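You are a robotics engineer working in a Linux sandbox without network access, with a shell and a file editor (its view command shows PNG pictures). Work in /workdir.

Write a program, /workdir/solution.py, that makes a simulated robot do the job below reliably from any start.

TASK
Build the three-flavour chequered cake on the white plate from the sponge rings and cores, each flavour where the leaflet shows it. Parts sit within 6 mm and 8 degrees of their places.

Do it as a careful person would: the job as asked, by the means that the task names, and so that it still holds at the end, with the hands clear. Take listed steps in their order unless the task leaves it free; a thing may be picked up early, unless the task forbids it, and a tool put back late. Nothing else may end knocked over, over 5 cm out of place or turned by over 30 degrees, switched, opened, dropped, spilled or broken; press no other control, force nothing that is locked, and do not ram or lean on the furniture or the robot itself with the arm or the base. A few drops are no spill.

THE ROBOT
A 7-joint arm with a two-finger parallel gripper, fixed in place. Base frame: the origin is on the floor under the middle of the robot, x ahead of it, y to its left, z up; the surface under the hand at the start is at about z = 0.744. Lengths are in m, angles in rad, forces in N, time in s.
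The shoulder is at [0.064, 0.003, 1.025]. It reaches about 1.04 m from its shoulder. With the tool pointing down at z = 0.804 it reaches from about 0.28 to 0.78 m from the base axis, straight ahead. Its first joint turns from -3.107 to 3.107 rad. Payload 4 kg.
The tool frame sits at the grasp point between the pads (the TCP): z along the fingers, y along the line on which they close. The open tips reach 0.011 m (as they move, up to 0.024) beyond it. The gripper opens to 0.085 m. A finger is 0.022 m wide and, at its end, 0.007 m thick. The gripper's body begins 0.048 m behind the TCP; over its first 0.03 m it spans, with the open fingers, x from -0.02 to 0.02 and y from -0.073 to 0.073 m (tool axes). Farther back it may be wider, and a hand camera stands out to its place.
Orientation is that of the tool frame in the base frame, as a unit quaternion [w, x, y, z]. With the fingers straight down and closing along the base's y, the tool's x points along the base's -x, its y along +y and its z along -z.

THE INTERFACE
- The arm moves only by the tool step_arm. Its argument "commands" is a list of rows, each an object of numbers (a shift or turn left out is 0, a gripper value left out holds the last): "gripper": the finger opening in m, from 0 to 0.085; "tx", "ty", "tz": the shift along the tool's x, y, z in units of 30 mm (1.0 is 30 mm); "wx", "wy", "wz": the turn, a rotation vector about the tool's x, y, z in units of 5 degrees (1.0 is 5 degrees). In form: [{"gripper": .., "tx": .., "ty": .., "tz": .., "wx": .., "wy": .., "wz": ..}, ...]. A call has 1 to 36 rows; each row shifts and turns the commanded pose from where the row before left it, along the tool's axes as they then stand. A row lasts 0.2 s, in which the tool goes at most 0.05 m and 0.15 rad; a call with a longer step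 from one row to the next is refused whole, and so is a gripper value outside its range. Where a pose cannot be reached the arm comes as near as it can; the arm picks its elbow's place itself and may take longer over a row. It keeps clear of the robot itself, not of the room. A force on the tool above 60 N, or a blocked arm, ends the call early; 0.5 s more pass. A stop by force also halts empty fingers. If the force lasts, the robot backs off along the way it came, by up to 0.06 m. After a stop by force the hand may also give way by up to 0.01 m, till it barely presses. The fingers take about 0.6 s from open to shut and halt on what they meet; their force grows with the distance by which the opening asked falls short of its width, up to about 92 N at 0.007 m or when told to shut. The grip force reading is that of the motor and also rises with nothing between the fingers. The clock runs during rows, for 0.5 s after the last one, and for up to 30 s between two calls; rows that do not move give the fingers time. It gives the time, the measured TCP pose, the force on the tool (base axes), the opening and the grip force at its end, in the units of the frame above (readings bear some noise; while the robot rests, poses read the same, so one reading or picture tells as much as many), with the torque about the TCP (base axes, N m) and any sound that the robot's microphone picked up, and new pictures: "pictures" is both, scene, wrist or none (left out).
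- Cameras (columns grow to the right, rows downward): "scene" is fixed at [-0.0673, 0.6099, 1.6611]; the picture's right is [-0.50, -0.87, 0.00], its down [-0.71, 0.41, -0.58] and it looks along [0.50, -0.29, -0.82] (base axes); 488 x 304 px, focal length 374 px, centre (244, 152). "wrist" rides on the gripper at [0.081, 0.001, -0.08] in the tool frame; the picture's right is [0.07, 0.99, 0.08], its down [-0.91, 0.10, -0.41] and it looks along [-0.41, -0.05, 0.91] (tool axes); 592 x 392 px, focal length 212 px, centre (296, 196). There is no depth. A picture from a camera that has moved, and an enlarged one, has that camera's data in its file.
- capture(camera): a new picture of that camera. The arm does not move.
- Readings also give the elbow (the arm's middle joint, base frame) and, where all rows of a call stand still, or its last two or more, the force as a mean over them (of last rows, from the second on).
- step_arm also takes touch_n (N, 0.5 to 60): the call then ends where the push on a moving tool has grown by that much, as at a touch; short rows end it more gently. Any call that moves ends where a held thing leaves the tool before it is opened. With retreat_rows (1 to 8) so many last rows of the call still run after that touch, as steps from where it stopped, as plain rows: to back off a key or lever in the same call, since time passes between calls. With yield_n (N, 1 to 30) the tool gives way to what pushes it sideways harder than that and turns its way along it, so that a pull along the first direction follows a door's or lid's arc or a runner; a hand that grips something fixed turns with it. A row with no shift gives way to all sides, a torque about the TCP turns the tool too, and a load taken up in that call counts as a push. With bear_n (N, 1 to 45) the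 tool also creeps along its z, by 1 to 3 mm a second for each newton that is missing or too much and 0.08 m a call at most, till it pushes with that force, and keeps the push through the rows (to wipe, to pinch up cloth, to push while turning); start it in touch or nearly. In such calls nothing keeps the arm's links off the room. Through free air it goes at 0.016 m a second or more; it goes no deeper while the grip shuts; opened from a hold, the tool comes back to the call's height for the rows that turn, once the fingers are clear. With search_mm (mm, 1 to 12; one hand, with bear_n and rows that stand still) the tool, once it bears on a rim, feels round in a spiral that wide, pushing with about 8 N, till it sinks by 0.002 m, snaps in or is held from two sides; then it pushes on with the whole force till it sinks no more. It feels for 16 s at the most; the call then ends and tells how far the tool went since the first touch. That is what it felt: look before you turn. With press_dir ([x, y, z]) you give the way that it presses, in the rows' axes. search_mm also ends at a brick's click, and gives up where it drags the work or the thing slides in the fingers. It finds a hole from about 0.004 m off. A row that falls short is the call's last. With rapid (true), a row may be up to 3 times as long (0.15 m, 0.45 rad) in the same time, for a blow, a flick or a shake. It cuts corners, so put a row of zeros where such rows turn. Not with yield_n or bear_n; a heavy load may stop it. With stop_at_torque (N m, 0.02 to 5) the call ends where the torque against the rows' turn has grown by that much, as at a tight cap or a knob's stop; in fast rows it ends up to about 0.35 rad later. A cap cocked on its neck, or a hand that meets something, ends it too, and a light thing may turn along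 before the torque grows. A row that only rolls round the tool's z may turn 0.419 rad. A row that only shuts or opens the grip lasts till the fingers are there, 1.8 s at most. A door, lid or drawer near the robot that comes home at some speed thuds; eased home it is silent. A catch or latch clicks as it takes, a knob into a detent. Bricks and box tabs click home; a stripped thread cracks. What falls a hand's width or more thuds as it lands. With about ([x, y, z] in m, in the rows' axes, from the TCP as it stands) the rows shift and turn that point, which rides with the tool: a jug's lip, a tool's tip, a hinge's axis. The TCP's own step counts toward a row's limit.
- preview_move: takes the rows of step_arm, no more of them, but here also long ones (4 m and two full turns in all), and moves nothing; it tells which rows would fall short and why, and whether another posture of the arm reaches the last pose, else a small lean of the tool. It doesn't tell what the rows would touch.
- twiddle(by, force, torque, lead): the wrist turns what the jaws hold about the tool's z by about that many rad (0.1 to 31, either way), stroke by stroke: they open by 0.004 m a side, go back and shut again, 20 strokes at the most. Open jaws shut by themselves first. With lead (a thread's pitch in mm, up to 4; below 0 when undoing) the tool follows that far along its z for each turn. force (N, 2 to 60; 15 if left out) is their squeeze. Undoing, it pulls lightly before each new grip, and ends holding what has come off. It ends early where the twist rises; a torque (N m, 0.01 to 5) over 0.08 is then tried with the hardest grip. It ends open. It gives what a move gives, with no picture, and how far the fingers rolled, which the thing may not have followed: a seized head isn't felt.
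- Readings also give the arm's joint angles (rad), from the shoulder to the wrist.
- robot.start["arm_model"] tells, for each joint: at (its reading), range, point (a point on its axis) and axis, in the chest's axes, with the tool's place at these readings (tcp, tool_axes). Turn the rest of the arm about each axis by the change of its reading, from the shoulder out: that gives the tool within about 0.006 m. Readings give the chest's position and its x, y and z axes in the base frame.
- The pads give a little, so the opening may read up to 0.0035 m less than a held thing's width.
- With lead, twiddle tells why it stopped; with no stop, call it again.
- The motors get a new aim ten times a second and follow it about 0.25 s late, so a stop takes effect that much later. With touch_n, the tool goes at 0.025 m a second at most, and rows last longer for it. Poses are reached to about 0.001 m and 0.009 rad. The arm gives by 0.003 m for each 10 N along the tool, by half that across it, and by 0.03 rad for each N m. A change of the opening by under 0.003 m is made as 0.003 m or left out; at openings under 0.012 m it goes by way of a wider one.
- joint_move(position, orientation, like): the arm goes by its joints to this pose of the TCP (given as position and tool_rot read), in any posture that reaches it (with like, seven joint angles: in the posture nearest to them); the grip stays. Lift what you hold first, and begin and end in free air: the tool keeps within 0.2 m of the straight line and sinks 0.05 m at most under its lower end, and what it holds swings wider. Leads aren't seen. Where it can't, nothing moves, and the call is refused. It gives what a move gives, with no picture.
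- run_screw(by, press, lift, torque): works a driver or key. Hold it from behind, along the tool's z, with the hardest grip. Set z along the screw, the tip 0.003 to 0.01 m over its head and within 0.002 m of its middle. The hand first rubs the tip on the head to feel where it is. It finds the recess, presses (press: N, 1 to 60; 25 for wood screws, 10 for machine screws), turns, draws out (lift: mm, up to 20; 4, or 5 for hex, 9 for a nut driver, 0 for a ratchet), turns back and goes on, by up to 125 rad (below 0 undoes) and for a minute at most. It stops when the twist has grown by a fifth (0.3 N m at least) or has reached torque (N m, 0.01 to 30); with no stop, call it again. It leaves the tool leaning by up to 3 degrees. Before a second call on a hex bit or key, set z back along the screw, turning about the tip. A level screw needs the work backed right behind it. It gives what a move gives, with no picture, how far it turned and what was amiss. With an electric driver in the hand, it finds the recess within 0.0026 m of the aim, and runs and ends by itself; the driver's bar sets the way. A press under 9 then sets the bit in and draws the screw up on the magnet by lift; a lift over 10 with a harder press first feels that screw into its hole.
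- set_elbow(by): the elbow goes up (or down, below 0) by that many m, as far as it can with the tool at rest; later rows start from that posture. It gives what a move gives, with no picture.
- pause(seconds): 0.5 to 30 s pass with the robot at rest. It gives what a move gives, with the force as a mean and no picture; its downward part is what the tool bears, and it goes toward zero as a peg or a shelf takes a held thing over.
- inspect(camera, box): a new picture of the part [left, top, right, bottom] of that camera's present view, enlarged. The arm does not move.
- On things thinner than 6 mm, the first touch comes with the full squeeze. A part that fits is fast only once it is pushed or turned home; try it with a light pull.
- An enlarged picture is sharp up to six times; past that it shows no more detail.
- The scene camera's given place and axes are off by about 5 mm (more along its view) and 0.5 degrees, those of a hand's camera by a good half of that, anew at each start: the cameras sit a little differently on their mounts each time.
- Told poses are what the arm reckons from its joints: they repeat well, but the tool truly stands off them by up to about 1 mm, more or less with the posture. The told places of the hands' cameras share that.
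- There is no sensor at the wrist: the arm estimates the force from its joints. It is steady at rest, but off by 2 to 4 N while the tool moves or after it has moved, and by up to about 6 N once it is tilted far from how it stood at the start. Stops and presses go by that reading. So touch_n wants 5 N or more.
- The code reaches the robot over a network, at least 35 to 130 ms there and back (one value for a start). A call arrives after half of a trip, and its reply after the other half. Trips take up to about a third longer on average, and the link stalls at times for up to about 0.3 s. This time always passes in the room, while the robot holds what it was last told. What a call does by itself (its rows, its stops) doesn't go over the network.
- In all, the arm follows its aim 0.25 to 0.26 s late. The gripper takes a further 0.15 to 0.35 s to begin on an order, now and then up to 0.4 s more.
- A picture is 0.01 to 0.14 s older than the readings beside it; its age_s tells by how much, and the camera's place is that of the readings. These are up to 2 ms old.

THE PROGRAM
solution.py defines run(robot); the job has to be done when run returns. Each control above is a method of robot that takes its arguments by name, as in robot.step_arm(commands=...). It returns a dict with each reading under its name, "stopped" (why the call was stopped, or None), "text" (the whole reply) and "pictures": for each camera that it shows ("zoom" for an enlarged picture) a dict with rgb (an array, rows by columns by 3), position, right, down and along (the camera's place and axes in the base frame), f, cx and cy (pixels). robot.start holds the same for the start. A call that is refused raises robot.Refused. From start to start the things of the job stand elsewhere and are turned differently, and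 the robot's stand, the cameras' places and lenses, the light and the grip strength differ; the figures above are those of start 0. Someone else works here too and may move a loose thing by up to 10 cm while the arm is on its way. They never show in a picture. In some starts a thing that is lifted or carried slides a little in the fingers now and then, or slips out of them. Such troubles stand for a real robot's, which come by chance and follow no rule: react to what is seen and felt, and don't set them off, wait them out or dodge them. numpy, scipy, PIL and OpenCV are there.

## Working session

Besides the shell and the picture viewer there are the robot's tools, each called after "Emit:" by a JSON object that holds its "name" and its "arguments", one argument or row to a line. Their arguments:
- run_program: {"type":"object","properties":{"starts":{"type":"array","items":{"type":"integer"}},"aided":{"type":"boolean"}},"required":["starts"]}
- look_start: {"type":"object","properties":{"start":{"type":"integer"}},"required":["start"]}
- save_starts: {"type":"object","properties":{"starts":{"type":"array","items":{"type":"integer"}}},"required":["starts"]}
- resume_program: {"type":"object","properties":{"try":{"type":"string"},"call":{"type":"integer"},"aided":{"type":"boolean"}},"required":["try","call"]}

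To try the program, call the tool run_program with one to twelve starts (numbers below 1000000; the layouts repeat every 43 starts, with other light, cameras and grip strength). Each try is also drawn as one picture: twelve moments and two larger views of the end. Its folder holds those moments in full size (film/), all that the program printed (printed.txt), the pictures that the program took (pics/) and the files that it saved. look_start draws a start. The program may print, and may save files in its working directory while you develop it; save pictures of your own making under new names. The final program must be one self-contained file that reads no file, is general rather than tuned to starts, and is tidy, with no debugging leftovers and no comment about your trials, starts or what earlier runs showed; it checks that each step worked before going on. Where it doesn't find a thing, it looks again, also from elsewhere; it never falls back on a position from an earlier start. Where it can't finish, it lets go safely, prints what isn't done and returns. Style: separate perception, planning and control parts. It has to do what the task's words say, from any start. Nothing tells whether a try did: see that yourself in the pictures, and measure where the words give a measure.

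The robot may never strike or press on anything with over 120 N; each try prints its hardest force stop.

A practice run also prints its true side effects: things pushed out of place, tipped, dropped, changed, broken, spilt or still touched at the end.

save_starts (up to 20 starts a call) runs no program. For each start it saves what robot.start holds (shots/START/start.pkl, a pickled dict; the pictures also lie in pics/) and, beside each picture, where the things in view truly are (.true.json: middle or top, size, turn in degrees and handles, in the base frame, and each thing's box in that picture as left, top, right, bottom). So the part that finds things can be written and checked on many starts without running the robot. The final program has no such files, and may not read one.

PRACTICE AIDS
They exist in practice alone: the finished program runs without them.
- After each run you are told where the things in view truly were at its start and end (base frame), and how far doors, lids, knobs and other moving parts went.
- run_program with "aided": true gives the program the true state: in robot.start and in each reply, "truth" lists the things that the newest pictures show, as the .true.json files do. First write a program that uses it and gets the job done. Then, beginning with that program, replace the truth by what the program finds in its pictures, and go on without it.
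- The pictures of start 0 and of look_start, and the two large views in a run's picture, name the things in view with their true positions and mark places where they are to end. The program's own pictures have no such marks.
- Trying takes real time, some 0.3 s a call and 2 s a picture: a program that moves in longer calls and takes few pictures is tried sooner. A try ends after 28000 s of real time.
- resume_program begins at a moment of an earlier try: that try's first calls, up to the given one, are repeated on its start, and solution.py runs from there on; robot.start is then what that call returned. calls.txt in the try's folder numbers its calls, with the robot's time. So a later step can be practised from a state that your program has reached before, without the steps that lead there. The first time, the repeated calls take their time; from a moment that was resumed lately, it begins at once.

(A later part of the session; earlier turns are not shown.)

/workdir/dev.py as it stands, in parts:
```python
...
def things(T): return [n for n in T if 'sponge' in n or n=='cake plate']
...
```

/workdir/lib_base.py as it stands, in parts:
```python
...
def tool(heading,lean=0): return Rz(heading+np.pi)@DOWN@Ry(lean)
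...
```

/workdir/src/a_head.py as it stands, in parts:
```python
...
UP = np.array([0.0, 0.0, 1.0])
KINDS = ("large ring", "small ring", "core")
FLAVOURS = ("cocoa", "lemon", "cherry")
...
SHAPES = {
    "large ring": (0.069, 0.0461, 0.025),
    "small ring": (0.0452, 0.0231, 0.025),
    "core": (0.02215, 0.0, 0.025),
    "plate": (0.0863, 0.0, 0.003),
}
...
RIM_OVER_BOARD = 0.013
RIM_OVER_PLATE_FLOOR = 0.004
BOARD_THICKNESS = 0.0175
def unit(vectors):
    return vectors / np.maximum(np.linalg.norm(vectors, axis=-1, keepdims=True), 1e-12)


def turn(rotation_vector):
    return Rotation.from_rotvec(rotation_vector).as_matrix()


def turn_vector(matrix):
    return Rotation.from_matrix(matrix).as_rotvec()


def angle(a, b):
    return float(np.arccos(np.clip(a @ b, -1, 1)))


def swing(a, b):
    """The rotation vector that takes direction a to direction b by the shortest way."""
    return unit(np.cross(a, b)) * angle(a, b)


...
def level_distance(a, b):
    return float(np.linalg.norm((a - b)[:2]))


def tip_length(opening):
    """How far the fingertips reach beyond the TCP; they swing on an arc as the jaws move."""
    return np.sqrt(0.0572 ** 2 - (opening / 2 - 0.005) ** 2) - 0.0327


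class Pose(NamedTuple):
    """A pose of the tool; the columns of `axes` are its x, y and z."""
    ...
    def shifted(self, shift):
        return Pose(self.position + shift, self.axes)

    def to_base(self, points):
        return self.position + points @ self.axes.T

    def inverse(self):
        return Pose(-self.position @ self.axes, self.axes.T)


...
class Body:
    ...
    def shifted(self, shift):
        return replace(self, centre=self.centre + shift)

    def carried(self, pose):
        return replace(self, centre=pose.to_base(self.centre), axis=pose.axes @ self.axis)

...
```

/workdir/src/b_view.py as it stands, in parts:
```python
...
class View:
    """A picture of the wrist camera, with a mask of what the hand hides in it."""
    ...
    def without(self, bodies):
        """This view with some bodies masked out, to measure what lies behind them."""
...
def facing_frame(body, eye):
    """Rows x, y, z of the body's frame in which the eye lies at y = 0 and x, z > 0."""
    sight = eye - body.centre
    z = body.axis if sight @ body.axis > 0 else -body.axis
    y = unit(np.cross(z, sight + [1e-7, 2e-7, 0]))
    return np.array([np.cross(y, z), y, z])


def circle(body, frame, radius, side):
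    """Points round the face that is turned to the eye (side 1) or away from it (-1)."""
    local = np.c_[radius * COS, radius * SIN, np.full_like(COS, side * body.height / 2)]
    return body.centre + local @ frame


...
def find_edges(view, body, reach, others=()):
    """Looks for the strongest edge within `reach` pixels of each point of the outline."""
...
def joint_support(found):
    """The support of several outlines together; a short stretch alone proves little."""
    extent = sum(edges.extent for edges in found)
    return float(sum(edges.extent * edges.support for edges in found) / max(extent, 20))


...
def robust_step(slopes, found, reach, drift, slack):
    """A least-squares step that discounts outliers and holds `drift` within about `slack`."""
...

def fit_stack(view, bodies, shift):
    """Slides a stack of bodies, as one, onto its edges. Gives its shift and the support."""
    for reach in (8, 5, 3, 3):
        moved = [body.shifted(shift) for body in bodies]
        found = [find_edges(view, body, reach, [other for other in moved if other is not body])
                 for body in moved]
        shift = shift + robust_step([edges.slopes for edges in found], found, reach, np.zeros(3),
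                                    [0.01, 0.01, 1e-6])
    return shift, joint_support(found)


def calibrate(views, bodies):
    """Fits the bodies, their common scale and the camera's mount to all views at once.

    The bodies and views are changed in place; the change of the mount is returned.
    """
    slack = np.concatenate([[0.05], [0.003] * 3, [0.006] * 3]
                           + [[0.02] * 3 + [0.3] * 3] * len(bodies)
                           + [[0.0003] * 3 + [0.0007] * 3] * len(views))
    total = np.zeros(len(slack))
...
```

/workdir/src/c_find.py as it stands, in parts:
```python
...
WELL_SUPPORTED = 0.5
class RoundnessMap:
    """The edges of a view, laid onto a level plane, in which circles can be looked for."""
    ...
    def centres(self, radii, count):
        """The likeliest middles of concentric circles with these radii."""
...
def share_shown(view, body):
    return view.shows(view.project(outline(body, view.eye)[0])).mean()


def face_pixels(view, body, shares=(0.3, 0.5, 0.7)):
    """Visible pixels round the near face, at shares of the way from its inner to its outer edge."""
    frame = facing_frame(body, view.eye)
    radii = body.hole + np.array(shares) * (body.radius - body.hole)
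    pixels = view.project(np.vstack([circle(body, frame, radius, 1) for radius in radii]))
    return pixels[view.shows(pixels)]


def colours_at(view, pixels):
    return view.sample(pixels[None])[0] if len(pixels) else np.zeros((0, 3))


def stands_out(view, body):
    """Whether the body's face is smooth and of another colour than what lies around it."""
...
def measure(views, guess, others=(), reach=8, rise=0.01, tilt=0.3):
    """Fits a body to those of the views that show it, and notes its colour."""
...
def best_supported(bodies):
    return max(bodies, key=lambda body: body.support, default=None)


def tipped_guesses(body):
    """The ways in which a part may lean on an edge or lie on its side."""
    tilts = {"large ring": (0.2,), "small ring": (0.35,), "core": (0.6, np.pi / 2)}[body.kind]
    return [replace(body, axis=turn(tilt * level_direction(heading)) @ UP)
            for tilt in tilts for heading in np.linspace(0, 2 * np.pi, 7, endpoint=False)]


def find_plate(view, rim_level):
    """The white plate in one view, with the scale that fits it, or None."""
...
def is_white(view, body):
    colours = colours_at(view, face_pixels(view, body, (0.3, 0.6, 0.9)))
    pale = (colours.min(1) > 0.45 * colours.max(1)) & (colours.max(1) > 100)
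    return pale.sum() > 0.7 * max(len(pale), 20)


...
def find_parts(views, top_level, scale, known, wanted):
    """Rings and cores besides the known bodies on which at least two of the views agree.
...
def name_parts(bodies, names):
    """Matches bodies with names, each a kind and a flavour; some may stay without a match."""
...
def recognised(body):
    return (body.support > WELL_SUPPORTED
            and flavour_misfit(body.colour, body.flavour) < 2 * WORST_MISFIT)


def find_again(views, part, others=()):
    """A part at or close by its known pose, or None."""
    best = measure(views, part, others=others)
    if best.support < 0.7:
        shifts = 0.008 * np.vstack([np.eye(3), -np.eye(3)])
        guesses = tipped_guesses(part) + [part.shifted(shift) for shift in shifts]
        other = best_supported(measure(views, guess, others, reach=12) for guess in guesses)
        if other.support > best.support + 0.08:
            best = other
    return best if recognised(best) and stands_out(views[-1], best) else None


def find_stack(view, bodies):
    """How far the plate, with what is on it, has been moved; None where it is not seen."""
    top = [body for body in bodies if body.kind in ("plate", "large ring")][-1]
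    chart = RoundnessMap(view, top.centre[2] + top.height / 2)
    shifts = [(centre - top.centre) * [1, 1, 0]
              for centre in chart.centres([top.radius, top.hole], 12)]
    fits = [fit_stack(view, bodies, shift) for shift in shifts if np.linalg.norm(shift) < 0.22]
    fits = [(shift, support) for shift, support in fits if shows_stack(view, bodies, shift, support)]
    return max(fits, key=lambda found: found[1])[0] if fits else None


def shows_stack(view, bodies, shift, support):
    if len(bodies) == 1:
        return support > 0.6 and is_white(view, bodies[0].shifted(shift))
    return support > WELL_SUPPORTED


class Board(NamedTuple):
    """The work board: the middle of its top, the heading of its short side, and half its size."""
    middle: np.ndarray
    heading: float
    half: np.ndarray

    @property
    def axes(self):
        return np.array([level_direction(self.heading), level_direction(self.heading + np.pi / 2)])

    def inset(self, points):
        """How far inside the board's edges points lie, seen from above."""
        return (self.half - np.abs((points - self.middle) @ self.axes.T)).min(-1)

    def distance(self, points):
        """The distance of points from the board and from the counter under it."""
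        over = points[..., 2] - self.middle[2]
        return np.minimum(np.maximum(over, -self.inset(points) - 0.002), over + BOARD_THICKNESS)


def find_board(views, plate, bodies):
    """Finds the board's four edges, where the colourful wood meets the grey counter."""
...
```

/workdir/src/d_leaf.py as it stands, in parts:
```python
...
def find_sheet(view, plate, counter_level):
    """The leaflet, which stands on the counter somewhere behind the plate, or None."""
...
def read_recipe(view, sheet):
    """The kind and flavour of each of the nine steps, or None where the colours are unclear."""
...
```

View /workdir/v/a.png

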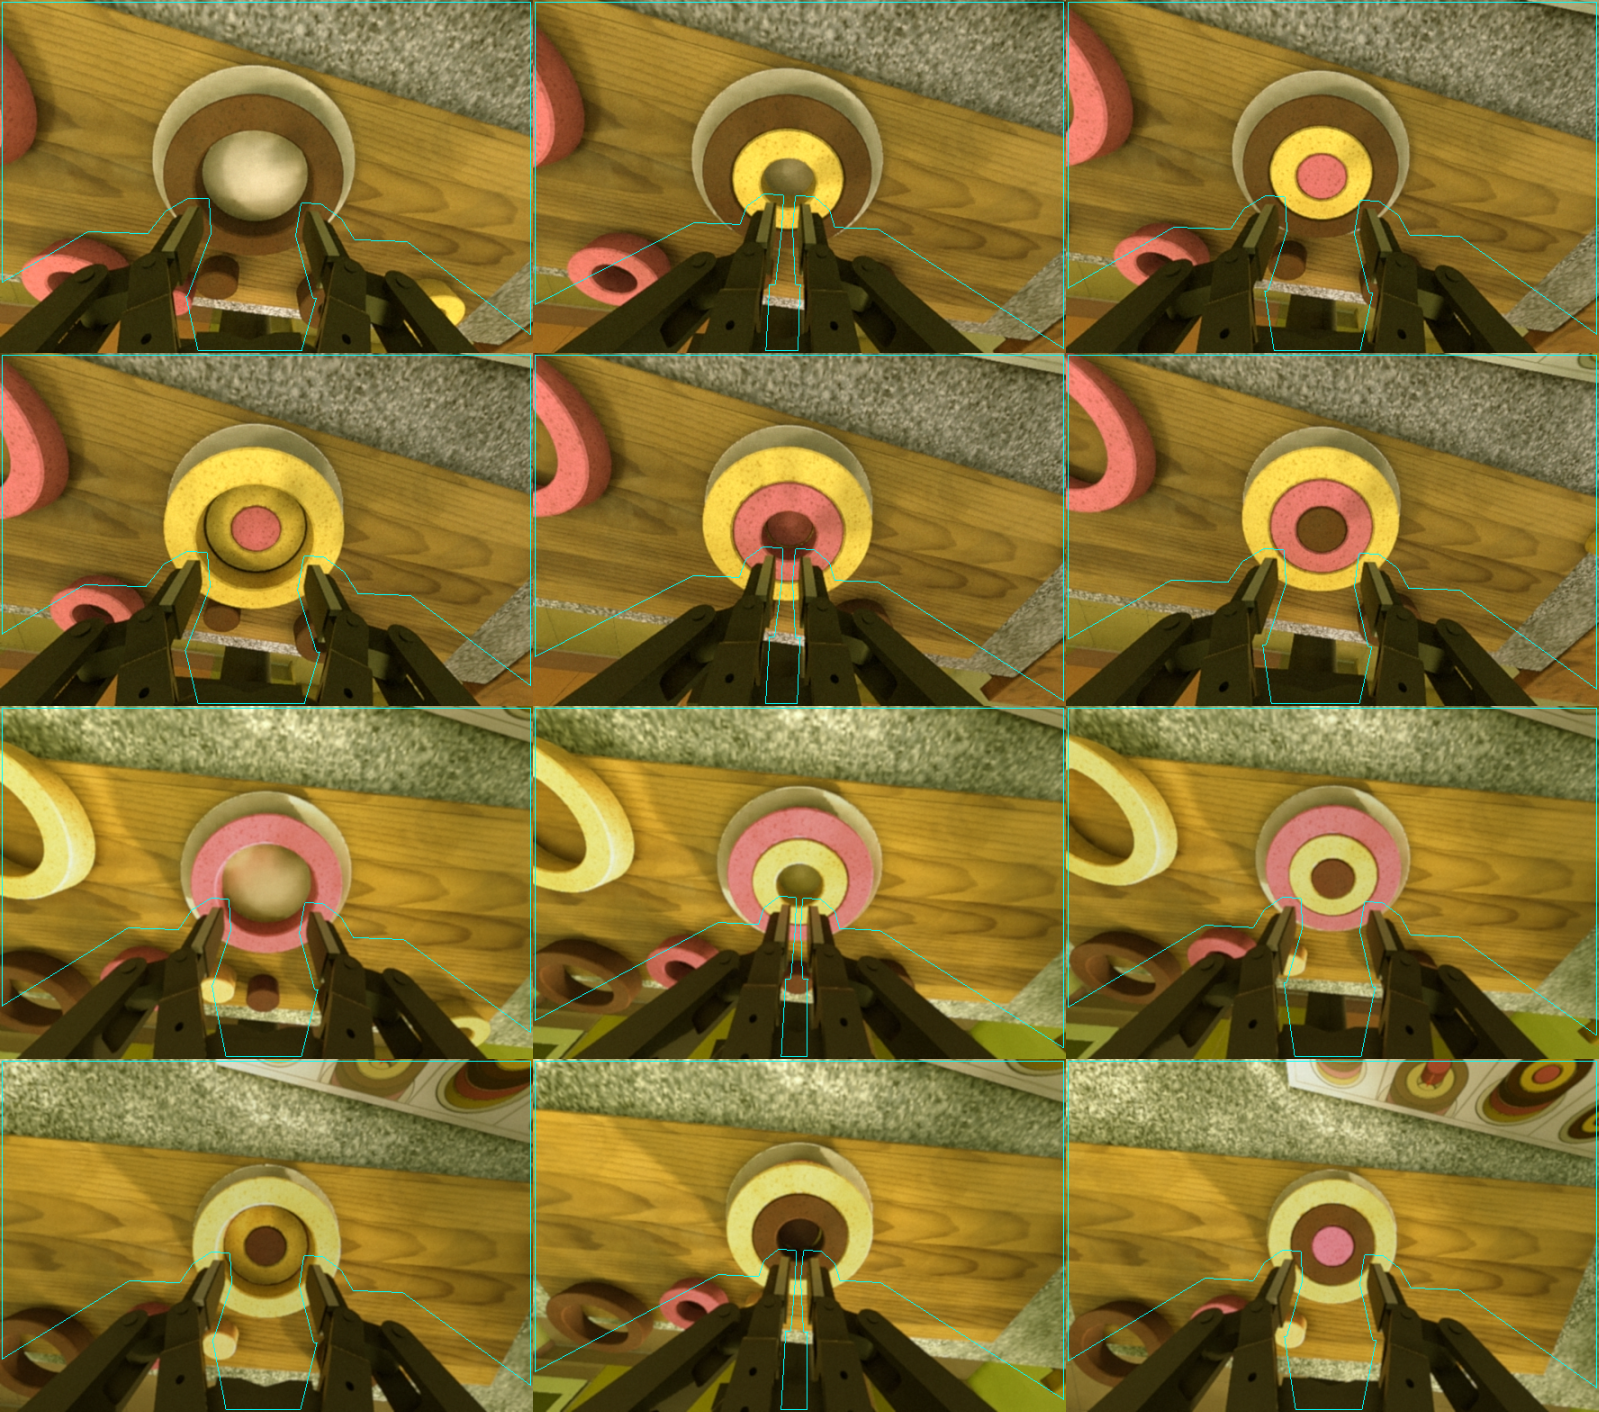

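```bash
cd /workdir && cp solution.py src/x_collect.py && python3 - <<'EOF'
s=open('src/b_view.py').read()
a=s.index("def fit_stack"); b=s.index("def calibrate")
s=s[:a]+'''def fit_stack(views, bodies, shift):
    """Slides a stack of bodies, as one, onto its edges. Gives its shift and the support."""
    for reach in (8, 5, 3, 3):
        moved = [body.shifted(shift) for body in bodies]
        found = [find_edges(view, body, reach, [other for other in moved if other is not body])
                 for view, body in product(views, moved)]
        shift = shift + robust_step([edges.slopes for edges in found], found, reach, np.zeros(3),
                                    [0.01, 0.01, 1e-6])
    return shift, joint_support(found)


'''+s[b:]
open('src/b_view.py','w').write(s)

s=open('src/c_find.py').read()
a=s.index("def find_again"); b=s.index("class Board")
s=s[:a]+'''def find_again(views, part, others=()):
    """A part at or close by its known pose, or None."""
    best = measure(views, part, others)
    if best.support < 0.75:
        shifts = 0.008 * np.vstack([np.eye(3), -np.eye(3)])
        guesses = tipped_guesses(part) + [part.shifted(shift) for shift in shifts]
        other = best_supported(measure(views, guess, others, reach=12) for guess in guesses)
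        if other.support > best.support + 0.08:
            best = other
    return best if recognised(best) and any(stands_out(view, best) for view in views) else None


def has_colour(view, body, colour):
    ratios = np.log((colours_at(view, face_pixels(view, body)) + 12) / (colour + 12))
    alike = np.hypot(ratios.std(1), ratios.mean(1) / 4) < 0.13
    return alike.sum() > 0.6 * max(len(alike), 60)


def find_at_seat(views, seat, stack):
    """The part that belongs in this seat, if it lies in it or just over it; else None."""
    bodies = [measure(views, seat.shifted(UP * rise), stack) for rise in np.arange(0, 0.03, 0.006)]
    return best_supported(body for body in bodies if body.support > 0.3
                          and any(has_colour(view, body, seat.colour) for view in views))


def find_stack(views, bodies):
    """How far the plate, with what is on it, stands from its known place; None if not seen."""
    def confirmed(shift, support):
        if len(bodies) > 1:
            return support > 0.45
        return support > 0.5 and any(is_white(view, bodies[0].shifted(shift)) for view in views)

    shift, support = fit_stack(views, bodies, np.zeros(3))
    if confirmed(shift, support):
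        return shift
    top = [body for body in bodies if body.kind in ("plate", "large ring")][-1]
    chart = RoundnessMap(views[-1], top.centre[2] + top.height / 2)
    fits = [fit_stack(views, bodies, (centre - top.centre) * [1, 1, 0])
            for centre in chart.centres([top.radius, top.hole], 12)
            if level_distance(centre, top.centre) < 0.22]
    fits = [found for found in fits if confirmed(*found)
            and find_edges(views[-1], bodies[0].shifted(found[0]), 3,
                           [body.shifted(found[0]) for body in bodies[1:]]).support > 0.4]
    return max(fits, key=lambda found: found[1])[0] if fits else None


'''+s[b:]
open('src/c_find.py','w').write(s)

s=open('src/a_head.py').read()
s=s.replace('''    @property
    def radius(self):''','''    @property
    def name(self):
        return self.kind, self.flavour

    @property
    def radius(self):''')
open('src/a_head.py','w').write(s)
EOF
cat > src/e_scene.py <<'EOF'
# ---- Keeping track of the things ------------------------------------------------------

SEAT_TOLERANCE = 0.004


class Scene:
    """Where the things were last seen."""

    def __init__(self, plate):
        self.plate = plate
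        self.cake = []    # the parts that sit in their places, in the recipe's order
        self.loose = {}   # the parts that lie about, by their names
        self.board = None
        self.sheet = None

    @property
    def stack(self):
        return [self.plate] + self.cake

    @property
    def board_level(self):
        return self.plate.centre[2] - RIM_OVER_BOARD * self.plate.scale

    def bodies(self, but=None):
        return self.stack + [part for name, part in self.loose.items() if name != but]

    def obstacles(self, but=None):
        return self.bodies(but) + [thing for thing in (self.board, self.sheet) if thing]

    def seat(self, part):
        """The next part as it is to sit: over the plate's middle, or in the ring around it."""
        host = self.plate if part.kind == "large ring" else self.cake[-1]
        floor = self.plate.centre[2] - RIM_OVER_PLATE_FLOOR * self.plate.scale
        z = floor + (len(self.cake) // len(KINDS) + 0.5) * part.height
        return replace(part, centre=np.r_[host.centre[:2], z], axis=UP)

    def is_seated(self, part):
        return (np.linalg.norm(part.centre - self.seat(part).centre) < SEAT_TOLERANCE
                and part.tilt * part.radius < 1.25 * SEAT_TOLERANCE)

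    def is_halfway_in(self, part):
        seat = self.seat(part)
        return (part.kind != "large ring" and part.tilt < 0.25
                and level_distance(part.centre, seat.centre) < SEAT_TOLERANCE
                and part.centre[2] - seat.centre[2] < 0.55 * part.height)

    def follow_stack(self, views):
        """Notes where the plate and the cake stand now; False where they are not seen."""
        shift = find_stack(views, self.stack)
        if shift is not None:
            self.plate, *self.cake = (body.shifted(shift) for body in self.stack)
        return shift is not None

    def follow_parts(self, views, names):
        """Measures these loose parts anew, and forgets those that are no longer there."""
        for name in names:
            part = find_again(views, self.loose.pop(name), self.bodies())
            if part:
                self.loose[name] = part

    def add_parts(self, views, names, resting_level):
        """Looks for these parts anywhere in the views, lying at about that level."""
        top_level = resting_level + SHAPES["core"][2] * self.plate.scale
        kinds = [kind for kind, _ in names]
        self.loose.update(name_parts(
            find_parts(views, top_level, self.plate.scale, self.bodies(), kinds), names))


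EOF
cat > src/f_plan.py <<'EOF'
# ======================================================================================
# Planning
# ======================================================================================

SHOULDER = np.array([0.06, 0.0, 1.025])
WRIST_BEHIND_TCP = 0.3095
WRIST_RANGE = (0.28, 0.72)  # from the shoulder
WIDEST_TWIST = 2.4
CAMERA_ON_TOOL = np.array([0.081, 0.0, -0.08])
WIDE_OPEN = 0.085
FINGER_HALF_WIDTH = 0.011
HOVER = 0.02  # room under the fingertips or the held part for the last look
LIFT = 0.05
LONGEST_SLIDE = 0.018  # how far a core may be left to slide down its hole


# ---- The arm's reach and the hand's room ----------------------------------------------

def bearing(point):
    return float(np.arctan2(point[1] - SHOULDER[1], point[0] - SHOULDER[0]))


def hand_axes(heading, pitch=0.0):
    """Fingers down and the camera toward `heading`; a pitch swings the fingers that way."""
    return turn(UP * heading) @ np.diag([1.0, -1.0, -1.0]) @ turn([0.0, pitch, 0.0])


def lean_and_twist(pose):
    """The rotation vector by which the tool leans, and its heading against the arm's bearing."""
    lean = swing(-UP, pose.axes[:, 2])
    x, y, _ = turn(-UP * bearing(pose.position)) @ turn(-lean) @ pose.axes[:, 0]
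    return lean, float(np.arctan2(y, x))


def coordinates(pose):
    """Position, lean and heading: between two such sets the wrist never winds past its stop."""
    lean, twist = lean_and_twist(pose)
    return np.r_[pose.position, lean, bearing(pose.position) + twist]


def between(start, goal, shares):
    first, last = coordinates(start), coordinates(goal)
    return [Pose(c[:3], turn(c[3:6]) @ hand_axes(c[6]))
            for c in first + np.outer(shares, last - first)]


def wrist_offset(pose):
    return pose.position - WRIST_BEHIND_TCP * pose.axes[:, 2] - SHOULDER


def within_reach(pose):
    """The nearest pose with the same axes that the arm reaches."""
    wrist = wrist_offset(pose)
    return pose.shifted(unit(wrist) * np.clip(np.linalg.norm(wrist), *WRIST_RANGE) - wrist)


def strain(poses):
    """How awkward some poses with the same axes are for the arm; infinite out of its reach."""
    lean, twist = lean_and_twist(poses[0])
    lengths = [np.linalg.norm(wrist_offset(pose)) for pose in poses]
    if (abs(twist) > WIDEST_TWIST or np.linalg.norm(lean) > 1.0
            or min(lengths) < WRIST_RANGE[0] or max(lengths) > WRIST_RANGE[1]):
        return np.inf
    return 0.15 * twist ** 2 + 0.7 * lean @ lean + 60 * max(0.0, max(lengths) - 0.66) ** 2


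def cut_points(cuts):
    """Points round cuts through the hand, each given by its half length, half width and z."""
    return np.array([(i * x, j * y, z) for x, y, z in cuts for i in (-1, 0, 1) for j in (-1, 1)])


def finger_points(opening):
    pad, tip = opening / 2, tip_length(opening)
    return cut_points((FINGER_HALF_WIDTH, pad + out, tip - back)
                      for out, back in ((0, 0), (0.007, 0), (0.014, 0.012), (0.014, 0.025)))


def hand_points(opening, held=None):
    """Points on the hand, its camera and the held part, in the tool's frame."""
    linkage = (0.02, opening / 2 + 0.031, tip_length(opening) - 0.038)
    body = [(0.02, 0.073, -0.06), (0.04, 0.04, -0.07), (0.055, 0.055, -0.18), (0.06, 0.06, -0.3)]
    camera = list(product((0.06, 0.125), (-0.08, -0.03, 0.03, 0.08), (-0.06, -0.12)))
    points = [finger_points(opening), cut_points([linkage] + body), camera]
    if held:
        points.append(circle(held, facing_frame(held, -UP), held.radius, -1)[::3])
    return np.vstack(points)


def clearance(poses, points, obstacles):
    swept = np.vstack([pose.to_base(points) for pose in poses])
    return min((thing.distance(swept).min() for thing in obstacles), default=np.inf)


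def cheapest(options, obstacles):
    """The plan with the least cost and risk, and that sum; None where all of them collide.

    Each option is a cost, the poses to pass, the points that have to stay clear, and a plan.
    """
    best, least = None, np.inf
    for cost, poses, points, plan in sorted(options, key=lambda option: option[0]):
        if cost >= least:
            break
        room = clearance(poses, points, obstacles)
        cost += (max(0.0, 0.007 - room) / 0.004) ** 2
        if room > 0.0005 and cost < least:
            best, least = plan, cost
    return best, least


def plan_route(start, goal, points, obstacles):
    """The lowest chain of poses to the goal that keeps the points clear of the obstacles."""
    wanted = min(0.015, clearance([start, goal], points, obstacles) - 0.002)
    routes = []
    for rise, back, share in product((0.0, 0.02, 0.05, 0.09), (0.0, 0.08), (0.5, 0.25, 0.0)):
        level = max(start.position[2], goal.position[2]) + rise
        route = [within_reach(via.shifted([-back, 0.0, level - via.position[2]]))
                 for via in between(start, goal, sorted({share, 1 - share}))] + [goal]
        swept = [pose for leg in zip([start] + route, route)
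                 for pose in between(*leg, np.linspace(0, 1, 16))]
        routes.append((clearance(swept, points, obstacles), route))
        if routes[-1][0] >= wanted:
            break
    return max(routes, key=lambda found: found[0])[1]


# ---- Viewpoints -----------------------------------------------------------------------

HOME = Pose(np.array([0.52, 0.05, 1.15]), hand_axes(0.0, 0.3))


def viewpoint(target, distance, slant=0.0, twist=0.0, aside=0.0):
    """The pose in which the camera sees a target over the fingers, `slant` off the vertical."""
    heading = bearing(target) + twist
    axes = hand_axes(heading, slant + 0.2)
    eye = target - distance * hand_axes(heading, slant)[:, 2] + aside * axes[:, 1]
    return within_reach(Pose(eye - axes @ CAMERA_ON_TOOL, axes))


def overviews(middle, variation):
    return [viewpoint(middle + [0.0, y + 0.06 * variation, 0.0], 0.41, 0.15 - 0.12 * variation)
            for y in (0.24, -0.24, 0.0)]


def calibration_views(plate):
    return [viewpoint(plate.centre - [0.04, 0.0, 0.0], 0.24, slant, twist)
            for slant, twist in ((-0.15, -1.45), (0.62, -1.45), (0.62, 1.45), (-0.15, 1.45))]


def close_views(target, distance, variation):
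    return [viewpoint(target, distance, 0.05, 0.5 * variation, aside) for aside in (-0.07, 0.07)]


def leaflet_view(plate, variation):
    position = plate.centre + [-0.06, 0.1 * variation, 0.27 + 0.04 * abs(variation)]
    return within_reach(Pose(position, hand_axes(0.0, 1.1 - 0.2 * abs(variation))))


# ---- Grasps ---------------------------------------------------------------------------

class Grip(NamedTuple):
    """The openings with which the fingers reach for a part, hold it and let it go."""
    entry: float
    hold: float
    release: float


def grip_for(part):
    """Sponge dents easily, so rings hang on spread fingers and cores get the lightest pinch."""
    if not part.hole:
        hold = 2 * part.radius - 0.0018
        return Grip(hold + 0.012, hold, hold + 0.008)
    fingers = 0.0197 if part.kind == "large ring" else 0.0166
    hold = 2 * np.sqrt(part.hole ** 2 - FINGER_HALF_WIDTH ** 2) - fingers
    return Grip(max(hold - 0.018, 0.002), hold, hold - 0.012)


class Stroke(NamedTuple):
    """A straight move from a pose in free air to the one where the fingers do their work."""
    hover: Pose
    end: Pose


def grasp_stroke(part, axes):
    """Brings the fingers, with these axes, over the face that is turned to them."""
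    fingers = axes[:, 2]
    outward = -part.axis * np.sign(part.axis @ fingers)
    pitch = angle(outward, -fingers)
    depth = 0.66 * part.height - 0.008 * np.sin(pitch) if part.hole else 0.009
    middle = part.centre + outward * (part.height - depth) / 2
    end = Pose(middle + fingers * (depth / 2 / np.cos(pitch) - tip_length(grip_for(part).hold)),
               axes)
    way_out = outward if part.hole else -fingers
    return Stroke(end.shifted(way_out * (depth + HOVER + 0.02 * np.sin(pitch))), end)


def plan_placing(held, seat, nested, obstacles):
    """The stroke that sets the held part level on a seat, or None, and its cost."""
    grip = grip_for(held)
    levelled = turn(swing(held.axis, -UP))
    lowest_tip = ((finger_points(grip.release) - held.centre) @ held.axis).min()
    # Fingers round a core have to stop over the ring; the core slides the rest of the way.
    barrier = held.height / 2 if nested and not held.hole else -held.height / 2
    drop = max(0.0015, barrier + 0.0025 - lowest_tip)
    if drop > LONGEST_SLIDE:
        return None, np.inf
    options, points = [], hand_points(grip.hold)
    for twist in np.radians(np.arange(-135, 136, 15)):
        axes = hand_axes(bearing(seat.centre) + twist) @ levelled
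        seated = Pose(seat.centre - axes @ held.centre, axes)
        stroke = Stroke(seated.shifted(UP * (held.height + HOVER)), seated.shifted(UP * drop))
        options.append((strain(stroke), [stroke.end.shifted(UP * 0.006)], points, stroke))
    return cheapest(options, obstacles)


def plan_grasp(part, seat, obstacles, failed):
    """The tool's axes for a grasp that also suits the seat, unlike the failed ones; or None."""
    steepest, per_pitch = (35, 6.0) if part.hole else (55, 2.0)
    options, points = [], hand_points(grip_for(part).entry)
    for pitch in np.radians(np.arange(-steepest, steepest + 1, 5)):
        held = seat.carried(grasp_stroke(seat, hand_axes(0.0, pitch)).end.inverse())
        # Where this hold doesn't reach the seat, the part has to be set down and taken anew.
        onward = min(plan_placing(held, seat, part.kind != "large ring", obstacles)[1], 6.0)
        for side, spin in product((1, -1), np.radians(np.arange(0, 360, 10))):
            axes = turn(swing(UP, side * part.axis)) @ hand_axes(bearing(part.centre) + spin, pitch)
            if axes[2, 2] > -0.5:
                continue
            stroke = grasp_stroke(part, axes)
            cost = (strain([*stroke, stroke.end.shifted(UP * LIFT)]) + onward
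                    + per_pitch * pitch ** 2 + axes[2, 1] ** 2
                    + sum(np.exp(2 * (np.trace(axes.T @ other) - 3)) for other in failed))
            options.append((cost, stroke, points, axes))
    return cheapest(options, obstacles)[0]


def plan_press(seat):
    """The opening and the stroke with which the fingertips ease a part down into its seat."""
    opening = seat.radius + seat.hole - 0.007
    strokes = []
    for pitch in np.radians(np.arange(0, 40, 5)):
        axes = hand_axes(bearing(seat.centre), pitch)
        tip_edge = axes @ [-FINGER_HALF_WIDTH * np.sign(pitch), 0.0, tip_length(opening)]
        end = Pose(seat.centre + UP * (seat.height / 2 + 0.001) - tip_edge, axes)
        strokes.append(Stroke(end.shifted(UP * (seat.height + HOVER)), end))
    return opening, min(strokes, key=strain)


def free_seats(part, board, bodies):
    """Places on the board where a part can be set down, the roomiest first."""
    steps = [np.arange(-half, half, 0.015) for half in board.half]
    points = board.middle + np.array(list(product(*steps))) @ board.axes
    room = np.min([np.linalg.norm((points - body.centre)[:, :2], axis=1) - body.radius - part.radius
                   for body in bodies] + [board.inset(points) - 0.02], axis=0)
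    stretch = np.abs(np.linalg.norm((points - SHOULDER)[:, :2], axis=1) - 0.58)
    order = np.argsort(0.1 * stretch - np.minimum(room, 0.035))
    return [replace(part, centre=points[i] + UP * part.height / 2, axis=UP)
            for i in order if room[i] > 0.004]


EOF
cat > src/g_arm.py <<'EOF'
# ======================================================================================
# Control
# ======================================================================================

ROW_TIME = 0.2
ROW_TURN = 0.13
SHIFT_UNIT, TURN_UNIT = 0.03, np.radians(5)
ELBOW_UP = [0.1, 0.3, 0.0, 1.3, 0.0, 1.2, 0.0]
TOUCH = 6.0


class Setback(Exception):
    """A step has not worked; the job goes on from a new look."""


def row(start, goal):
    """The row of step_arm that takes the tool from one pose to the next."""
    shift = (goal.position - start.position) @ start.axes / SHIFT_UNIT
    rotation = turn_vector(start.axes.T @ goal.axes) / TURN_UNIT
    return dict(zip(("tx", "ty", "tz", "wx", "wy", "wz"), map(float, np.r_[shift, rotation])))


def eased(start, goal, speed):
    """A pose for each row of a straight move that starts and ends gently."""
    change = coordinates(goal) - coordinates(start)
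    count = 1 + int(np.ceil(max(np.linalg.norm(change[:3]) / (speed * ROW_TIME),
                                (np.linalg.norm(change[3:6]) + abs(change[6])) / ROW_TURN)))
    paces = np.ones(count)
    paces[[0, -1]] = 0.5
    return between(start, goal, np.cumsum(paces) / paces.sum())


class Arm:
    """The arm with its gripper and camera."""

    def __init__(self, robot):
        self.robot = robot
        self.reading = robot.start
        self.aim = self.pose  # rows go on from the commanded pose, not from the measured one
        self.mount_error = np.zeros(6)

    @property
    def pose(self):
        rotation = Rotation.from_quat(np.roll(self.reading["tool_rot"], -1))
        return Pose(np.array(self.reading["position"], float), rotation.as_matrix())

    @property
    def opening(self):
        return self.reading["gripper_width"]

    def look(self):
        picture = self.robot.capture(camera="wrist")["pictures"]["wrist"]
        return View(picture, self.pose, self.opening, self.mount_error)

    def go_home(self):
        """Goes high over the board, into a posture from which all of it is in easy reach."""
        quaternion = np.roll(Rotation.from_matrix(HOME.axes).as_quat(), 1)
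        self.reading = self.robot.joint_move(position=HOME.position.tolist(),
                                             orientation=quaternion.tolist(), like=ELBOW_UP)
        self.aim = self.pose

    def move(self, *route, speed=0.2, opening=None, **guard):
        """Moves straight from pose to pose; raises a Setback where it doesn't get there."""
        poses = [self.aim]
        for goal in route:
            poses += eased(poses[-1], goal, speed)
        rows = [row(*pair) for pair in zip(poses, poses[1:])] + [{}]
        if opening is not None:
            rows[0]["gripper"] = float(opening)
        for first in range(0, len(rows), 36):
            self.reading = self.robot.step_arm(commands=rows[first:first + 36], **guard)
            if self.reading["stopped"] or "out of reach" in self.reading["text"]:
                self.aim = self.pose
                raise Setback(self.reading["stopped"] or "a pose was out of reach")
        # Drawing the noted aim toward the reading lets the next move make up for a lasting error.
        self.aim, = between(poses[-1], self.pose, [0.4])

    def feel_along(self, goal):
        """Moves slowly, and stops at a touch."""
        self.move(goal, speed=0.025, touch_n=TOUCH)

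    def set_opening(self, opening):
        self.reading = self.robot.step_arm(commands=[{"gripper": float(opening)}, {}])
        if self.reading["stopped"]:
            self.aim = self.pose
            self.reading = self.robot.pause(seconds=1.5)


EOF
cat > src/h_job.py <<'EOF'
# ======================================================================================
# The job
# ======================================================================================

MOST_SETBACKS = 9  # in a row, before the job is given up
VARIATIONS = (0.0, 0.5, -0.5, 1.0, -1.0)


def title(name):
    kind, flavour = name
    return f"the {flavour} {kind}"


class Job:
    """Decides from what is known what to do next, does it, and checks it."""

    def __init__(self, robot):
        self.arm = Arm(robot)
        self.scene = None
        self.recipe = None
        self.taken = None   # the next part, as it looked where it was last picked up
        self.held = None    # the part in the fingers, in the tool's frame
        self.setbacks = 0
        self.failed_grasps = []

    @property
    def steps_left(self):
        return self.recipe[len(self.scene.cake):]

    @property
    def variation(self):
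        """Moves the viewpoints, so that each new look after a setback is from elsewhere."""
        return VARIATIONS[self.setbacks % len(VARIATIONS)]

    def build(self):
        self.arm.go_home()
        while self.recipe is None or self.steps_left:
            try:
                self.next_step()
            except Setback as setback:
                self.setbacks += 1
                if self.setbacks > MOST_SETBACKS:
                    raise
                print(f"Looking again: {setback}.")
                self.back_off()

    def next_step(self):
        if self.scene is None:
            self.survey()
        elif self.recipe is None:
            self.read_leaflet()
        elif self.held:
            self.deliver()
        elif self.steps_left[0] in self.scene.loose:
            self.fetch(self.steps_left[0])
        else:
            self.search(self.steps_left[0])

    # ---- Moving about and looking -----------------------------------------------------

    def travel(self, goal, opening=None):
        points = hand_points(max(self.arm.opening, opening or 0.0), self.held)
        obstacles = self.scene.obstacles() if self.scene else []
        self.arm.move(*plan_route(self.arm.aim, goal, points, obstacles),
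                      speed=0.15 if self.held else 0.2, opening=opening)

    def back_off(self):
        """Rises straight out of whatever the hand was doing."""
        with suppress(Setback):
            rise = np.clip(HOME.position[2] - 0.15 - self.arm.pose.position[2], 0.0, LIFT)
            self.arm.move(within_reach(self.arm.pose.shifted(UP * rise)), speed=0.06)

    def look_from(self, poses):
        views = []
        for pose in poses:
            self.travel(pose, None if self.held else WIDE_OPEN)
            view = self.arm.look()
            views.append(self.check_hold(view) if self.held else view)
        return views

    def look_closely(self, target):
        """Two views of a spot, from high enough for the fingers to clear the cake."""
        highest = max(body.centre[2] for body in self.scene.bodies())
        poses = close_views(target, max(0.2, highest + 0.165 - target[2]), self.variation)
        return self.look_from(sorted(poses, key=lambda pose: level_distance(
            pose.position, self.arm.pose.position)))

    def check_hold(self, view):
        """Measures how the part lies in the fingers, and gives the view of what is behind it."""
        name = self.held.name
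        part = find_again([view], self.held.carried(view.tool))
        held = part.carried(view.tool.inverse()) if part else None
        if held is None or held.distance(finger_points(self.arm.opening)).min() > 0.003:
            self.held = None
            raise Setback(f"{title(name)} is not in the fingers")
        self.held = replace(held, axis=-held.axis * np.sign(held.axis[2]))
        return view.without([part])

    # ---- Getting to know the scene ----------------------------------------------------

    def survey(self):
        """Finds the plate, the parts and the board, and calibrates the camera on them."""
        home = within_reach(HOME.shifted([0.0, 0.2 * self.variation, 0.0]))
        wide = self.look_from([home])
        plate = find_plate(wide[0], COUNTER_LEVEL + BOARD_THICKNESS + RIM_OVER_BOARD)
        if plate is None:
            raise Setback("the plate is not to be seen")
        wide += self.look_from(overviews(plate.centre - [0.02, 0.0, 0.0], self.variation))
        views = wide + self.look_from(calibration_views(plate))
        correction = calibrate(views, [plate])
        if any(find_edges(view, plate, 3).support < WELL_SUPPORTED
               for view in views if share_shown(view, plate) > 0.5):
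            raise Setback("the plate is not where it was")
        scene = Scene(plate)
        scene.add_parts(wide, list(product(KINDS, FLAVOURS)), scene.board_level)
        self.arm.mount_error += correction + calibrate(views, scene.bodies())
        scene.board = find_board(wide, plate, scene.bodies())
        self.scene, self.setbacks = scene, 0

    def read_leaflet(self):
        scene = self.scene
        view, = self.look_from([leaflet_view(scene.plate, self.variation)])
        self.travel(HOME)
        self.arm.go_home()
        scene.sheet = find_sheet(view, scene.plate, scene.board_level - BOARD_THICKNESS)
        self.recipe = read_recipe(view, scene.sheet) if scene.sheet else None
        if self.recipe is None:
            raise Setback("the leaflet could not be read")
        self.setbacks = 0

    def look_over_board(self):
        """Brings the places of all things up to date, and gives the views that it took."""
        scene = self.scene
        views = self.look_from(overviews(scene.board.middle, self.variation))
        if not scene.follow_stack(views):
            raise Setback("the plate is not to be seen")
        scene.follow_parts(views, list(scene.loose))
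        missing = [name for name in self.steps_left[bool(self.held):] if name not in scene.loose]
        if missing:
            scene.add_parts(views, missing, scene.board_level)
        return views

    def search(self, name):
        """Looks for a lost part: in its seat, about the board, and on top of other things."""
        scene = self.scene
        if self.taken and self.check_seat():
            return
        views = self.look_over_board()
        highest = max(body.centre[2] + body.height for body in scene.bodies())
        for level in np.arange(scene.board_level + 0.015, highest, 0.015):
            if name not in scene.loose:
                scene.add_parts(views, [name], level)
        if name not in scene.loose:
            raise Setback(f"{title(name)} is not to be seen")

    # ---- Picking a part up ------------------------------------------------------------

    def fetch(self, name):
        scene = self.scene
        spot = scene.loose[name].centre
        near = [part.name for part in scene.loose.values()
                if level_distance(part.centre, spot) < part.radius + 0.07]
        scene.follow_parts(views := self.look_closely(spot), near)
        if name not in scene.loose:
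            raise Setback(f"{title(name)} is not where it was")
        if scene.is_halfway_in(scene.loose[name]):
            self.press_home(scene.loose[name])
        else:
            self.pick_up(scene.loose[name], views)

    def pick_up(self, part, views):
        scene, arm, grip = self.scene, self.arm, grip_for(part)
        axes = plan_grasp(settled(part), scene.seat(part), scene.obstacles(but=part.name),
                          self.failed_grasps)
        if axes is None:
            raise Setback(f"the fingers can't get at {title(part.name)}")
        self.travel(grasp_stroke(settled(part), axes).hover, grip.entry)

        last_view, others = arm.look(), scene.bodies(but=part.name)
        seen = measure(views + [last_view], part, others)
        if not recognised(seen) or find_edges(last_view, seen, 3, others).support < 0.35:
            raise Setback(f"{title(part.name)} is not where it was")
        stroke = grasp_stroke(settled(seen), axes)
        self.failed_grasps.append(axes)
        arm.move(stroke.hover)
        arm.feel_along(stroke.end)
        arm.set_opening(grip.hold)
        self.taken = scene.loose.pop(part.name)
        self.held = settled(seen).carried(arm.pose.inverse())
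        arm.move(stroke.end.shifted(UP * LIFT), speed=0.08)
        self.check_hold(arm.look())
        self.failed_grasps.pop()

    # ---- Putting it in its place ------------------------------------------------------

    def deliver(self):
        """Lines the held part up over its seat, looking until nothing has shifted any more."""
        scene, name = self.scene, self.held.name
        for looks in range(6):
            stroke, _ = plan_placing(settled_in_hand(self.held), scene.seat(self.held),
                                     self.held.kind != "large ring", scene.obstacles())
            if stroke is None:
                self.set_down()
                raise Setback(f"{title(name)} needs another grip")
            if looks and np.linalg.norm(coordinates(stroke.hover) - coordinates(self.arm.pose)) < 0:
                break
        raise NotImplementedError
EOF
```

```text
(no output)
```

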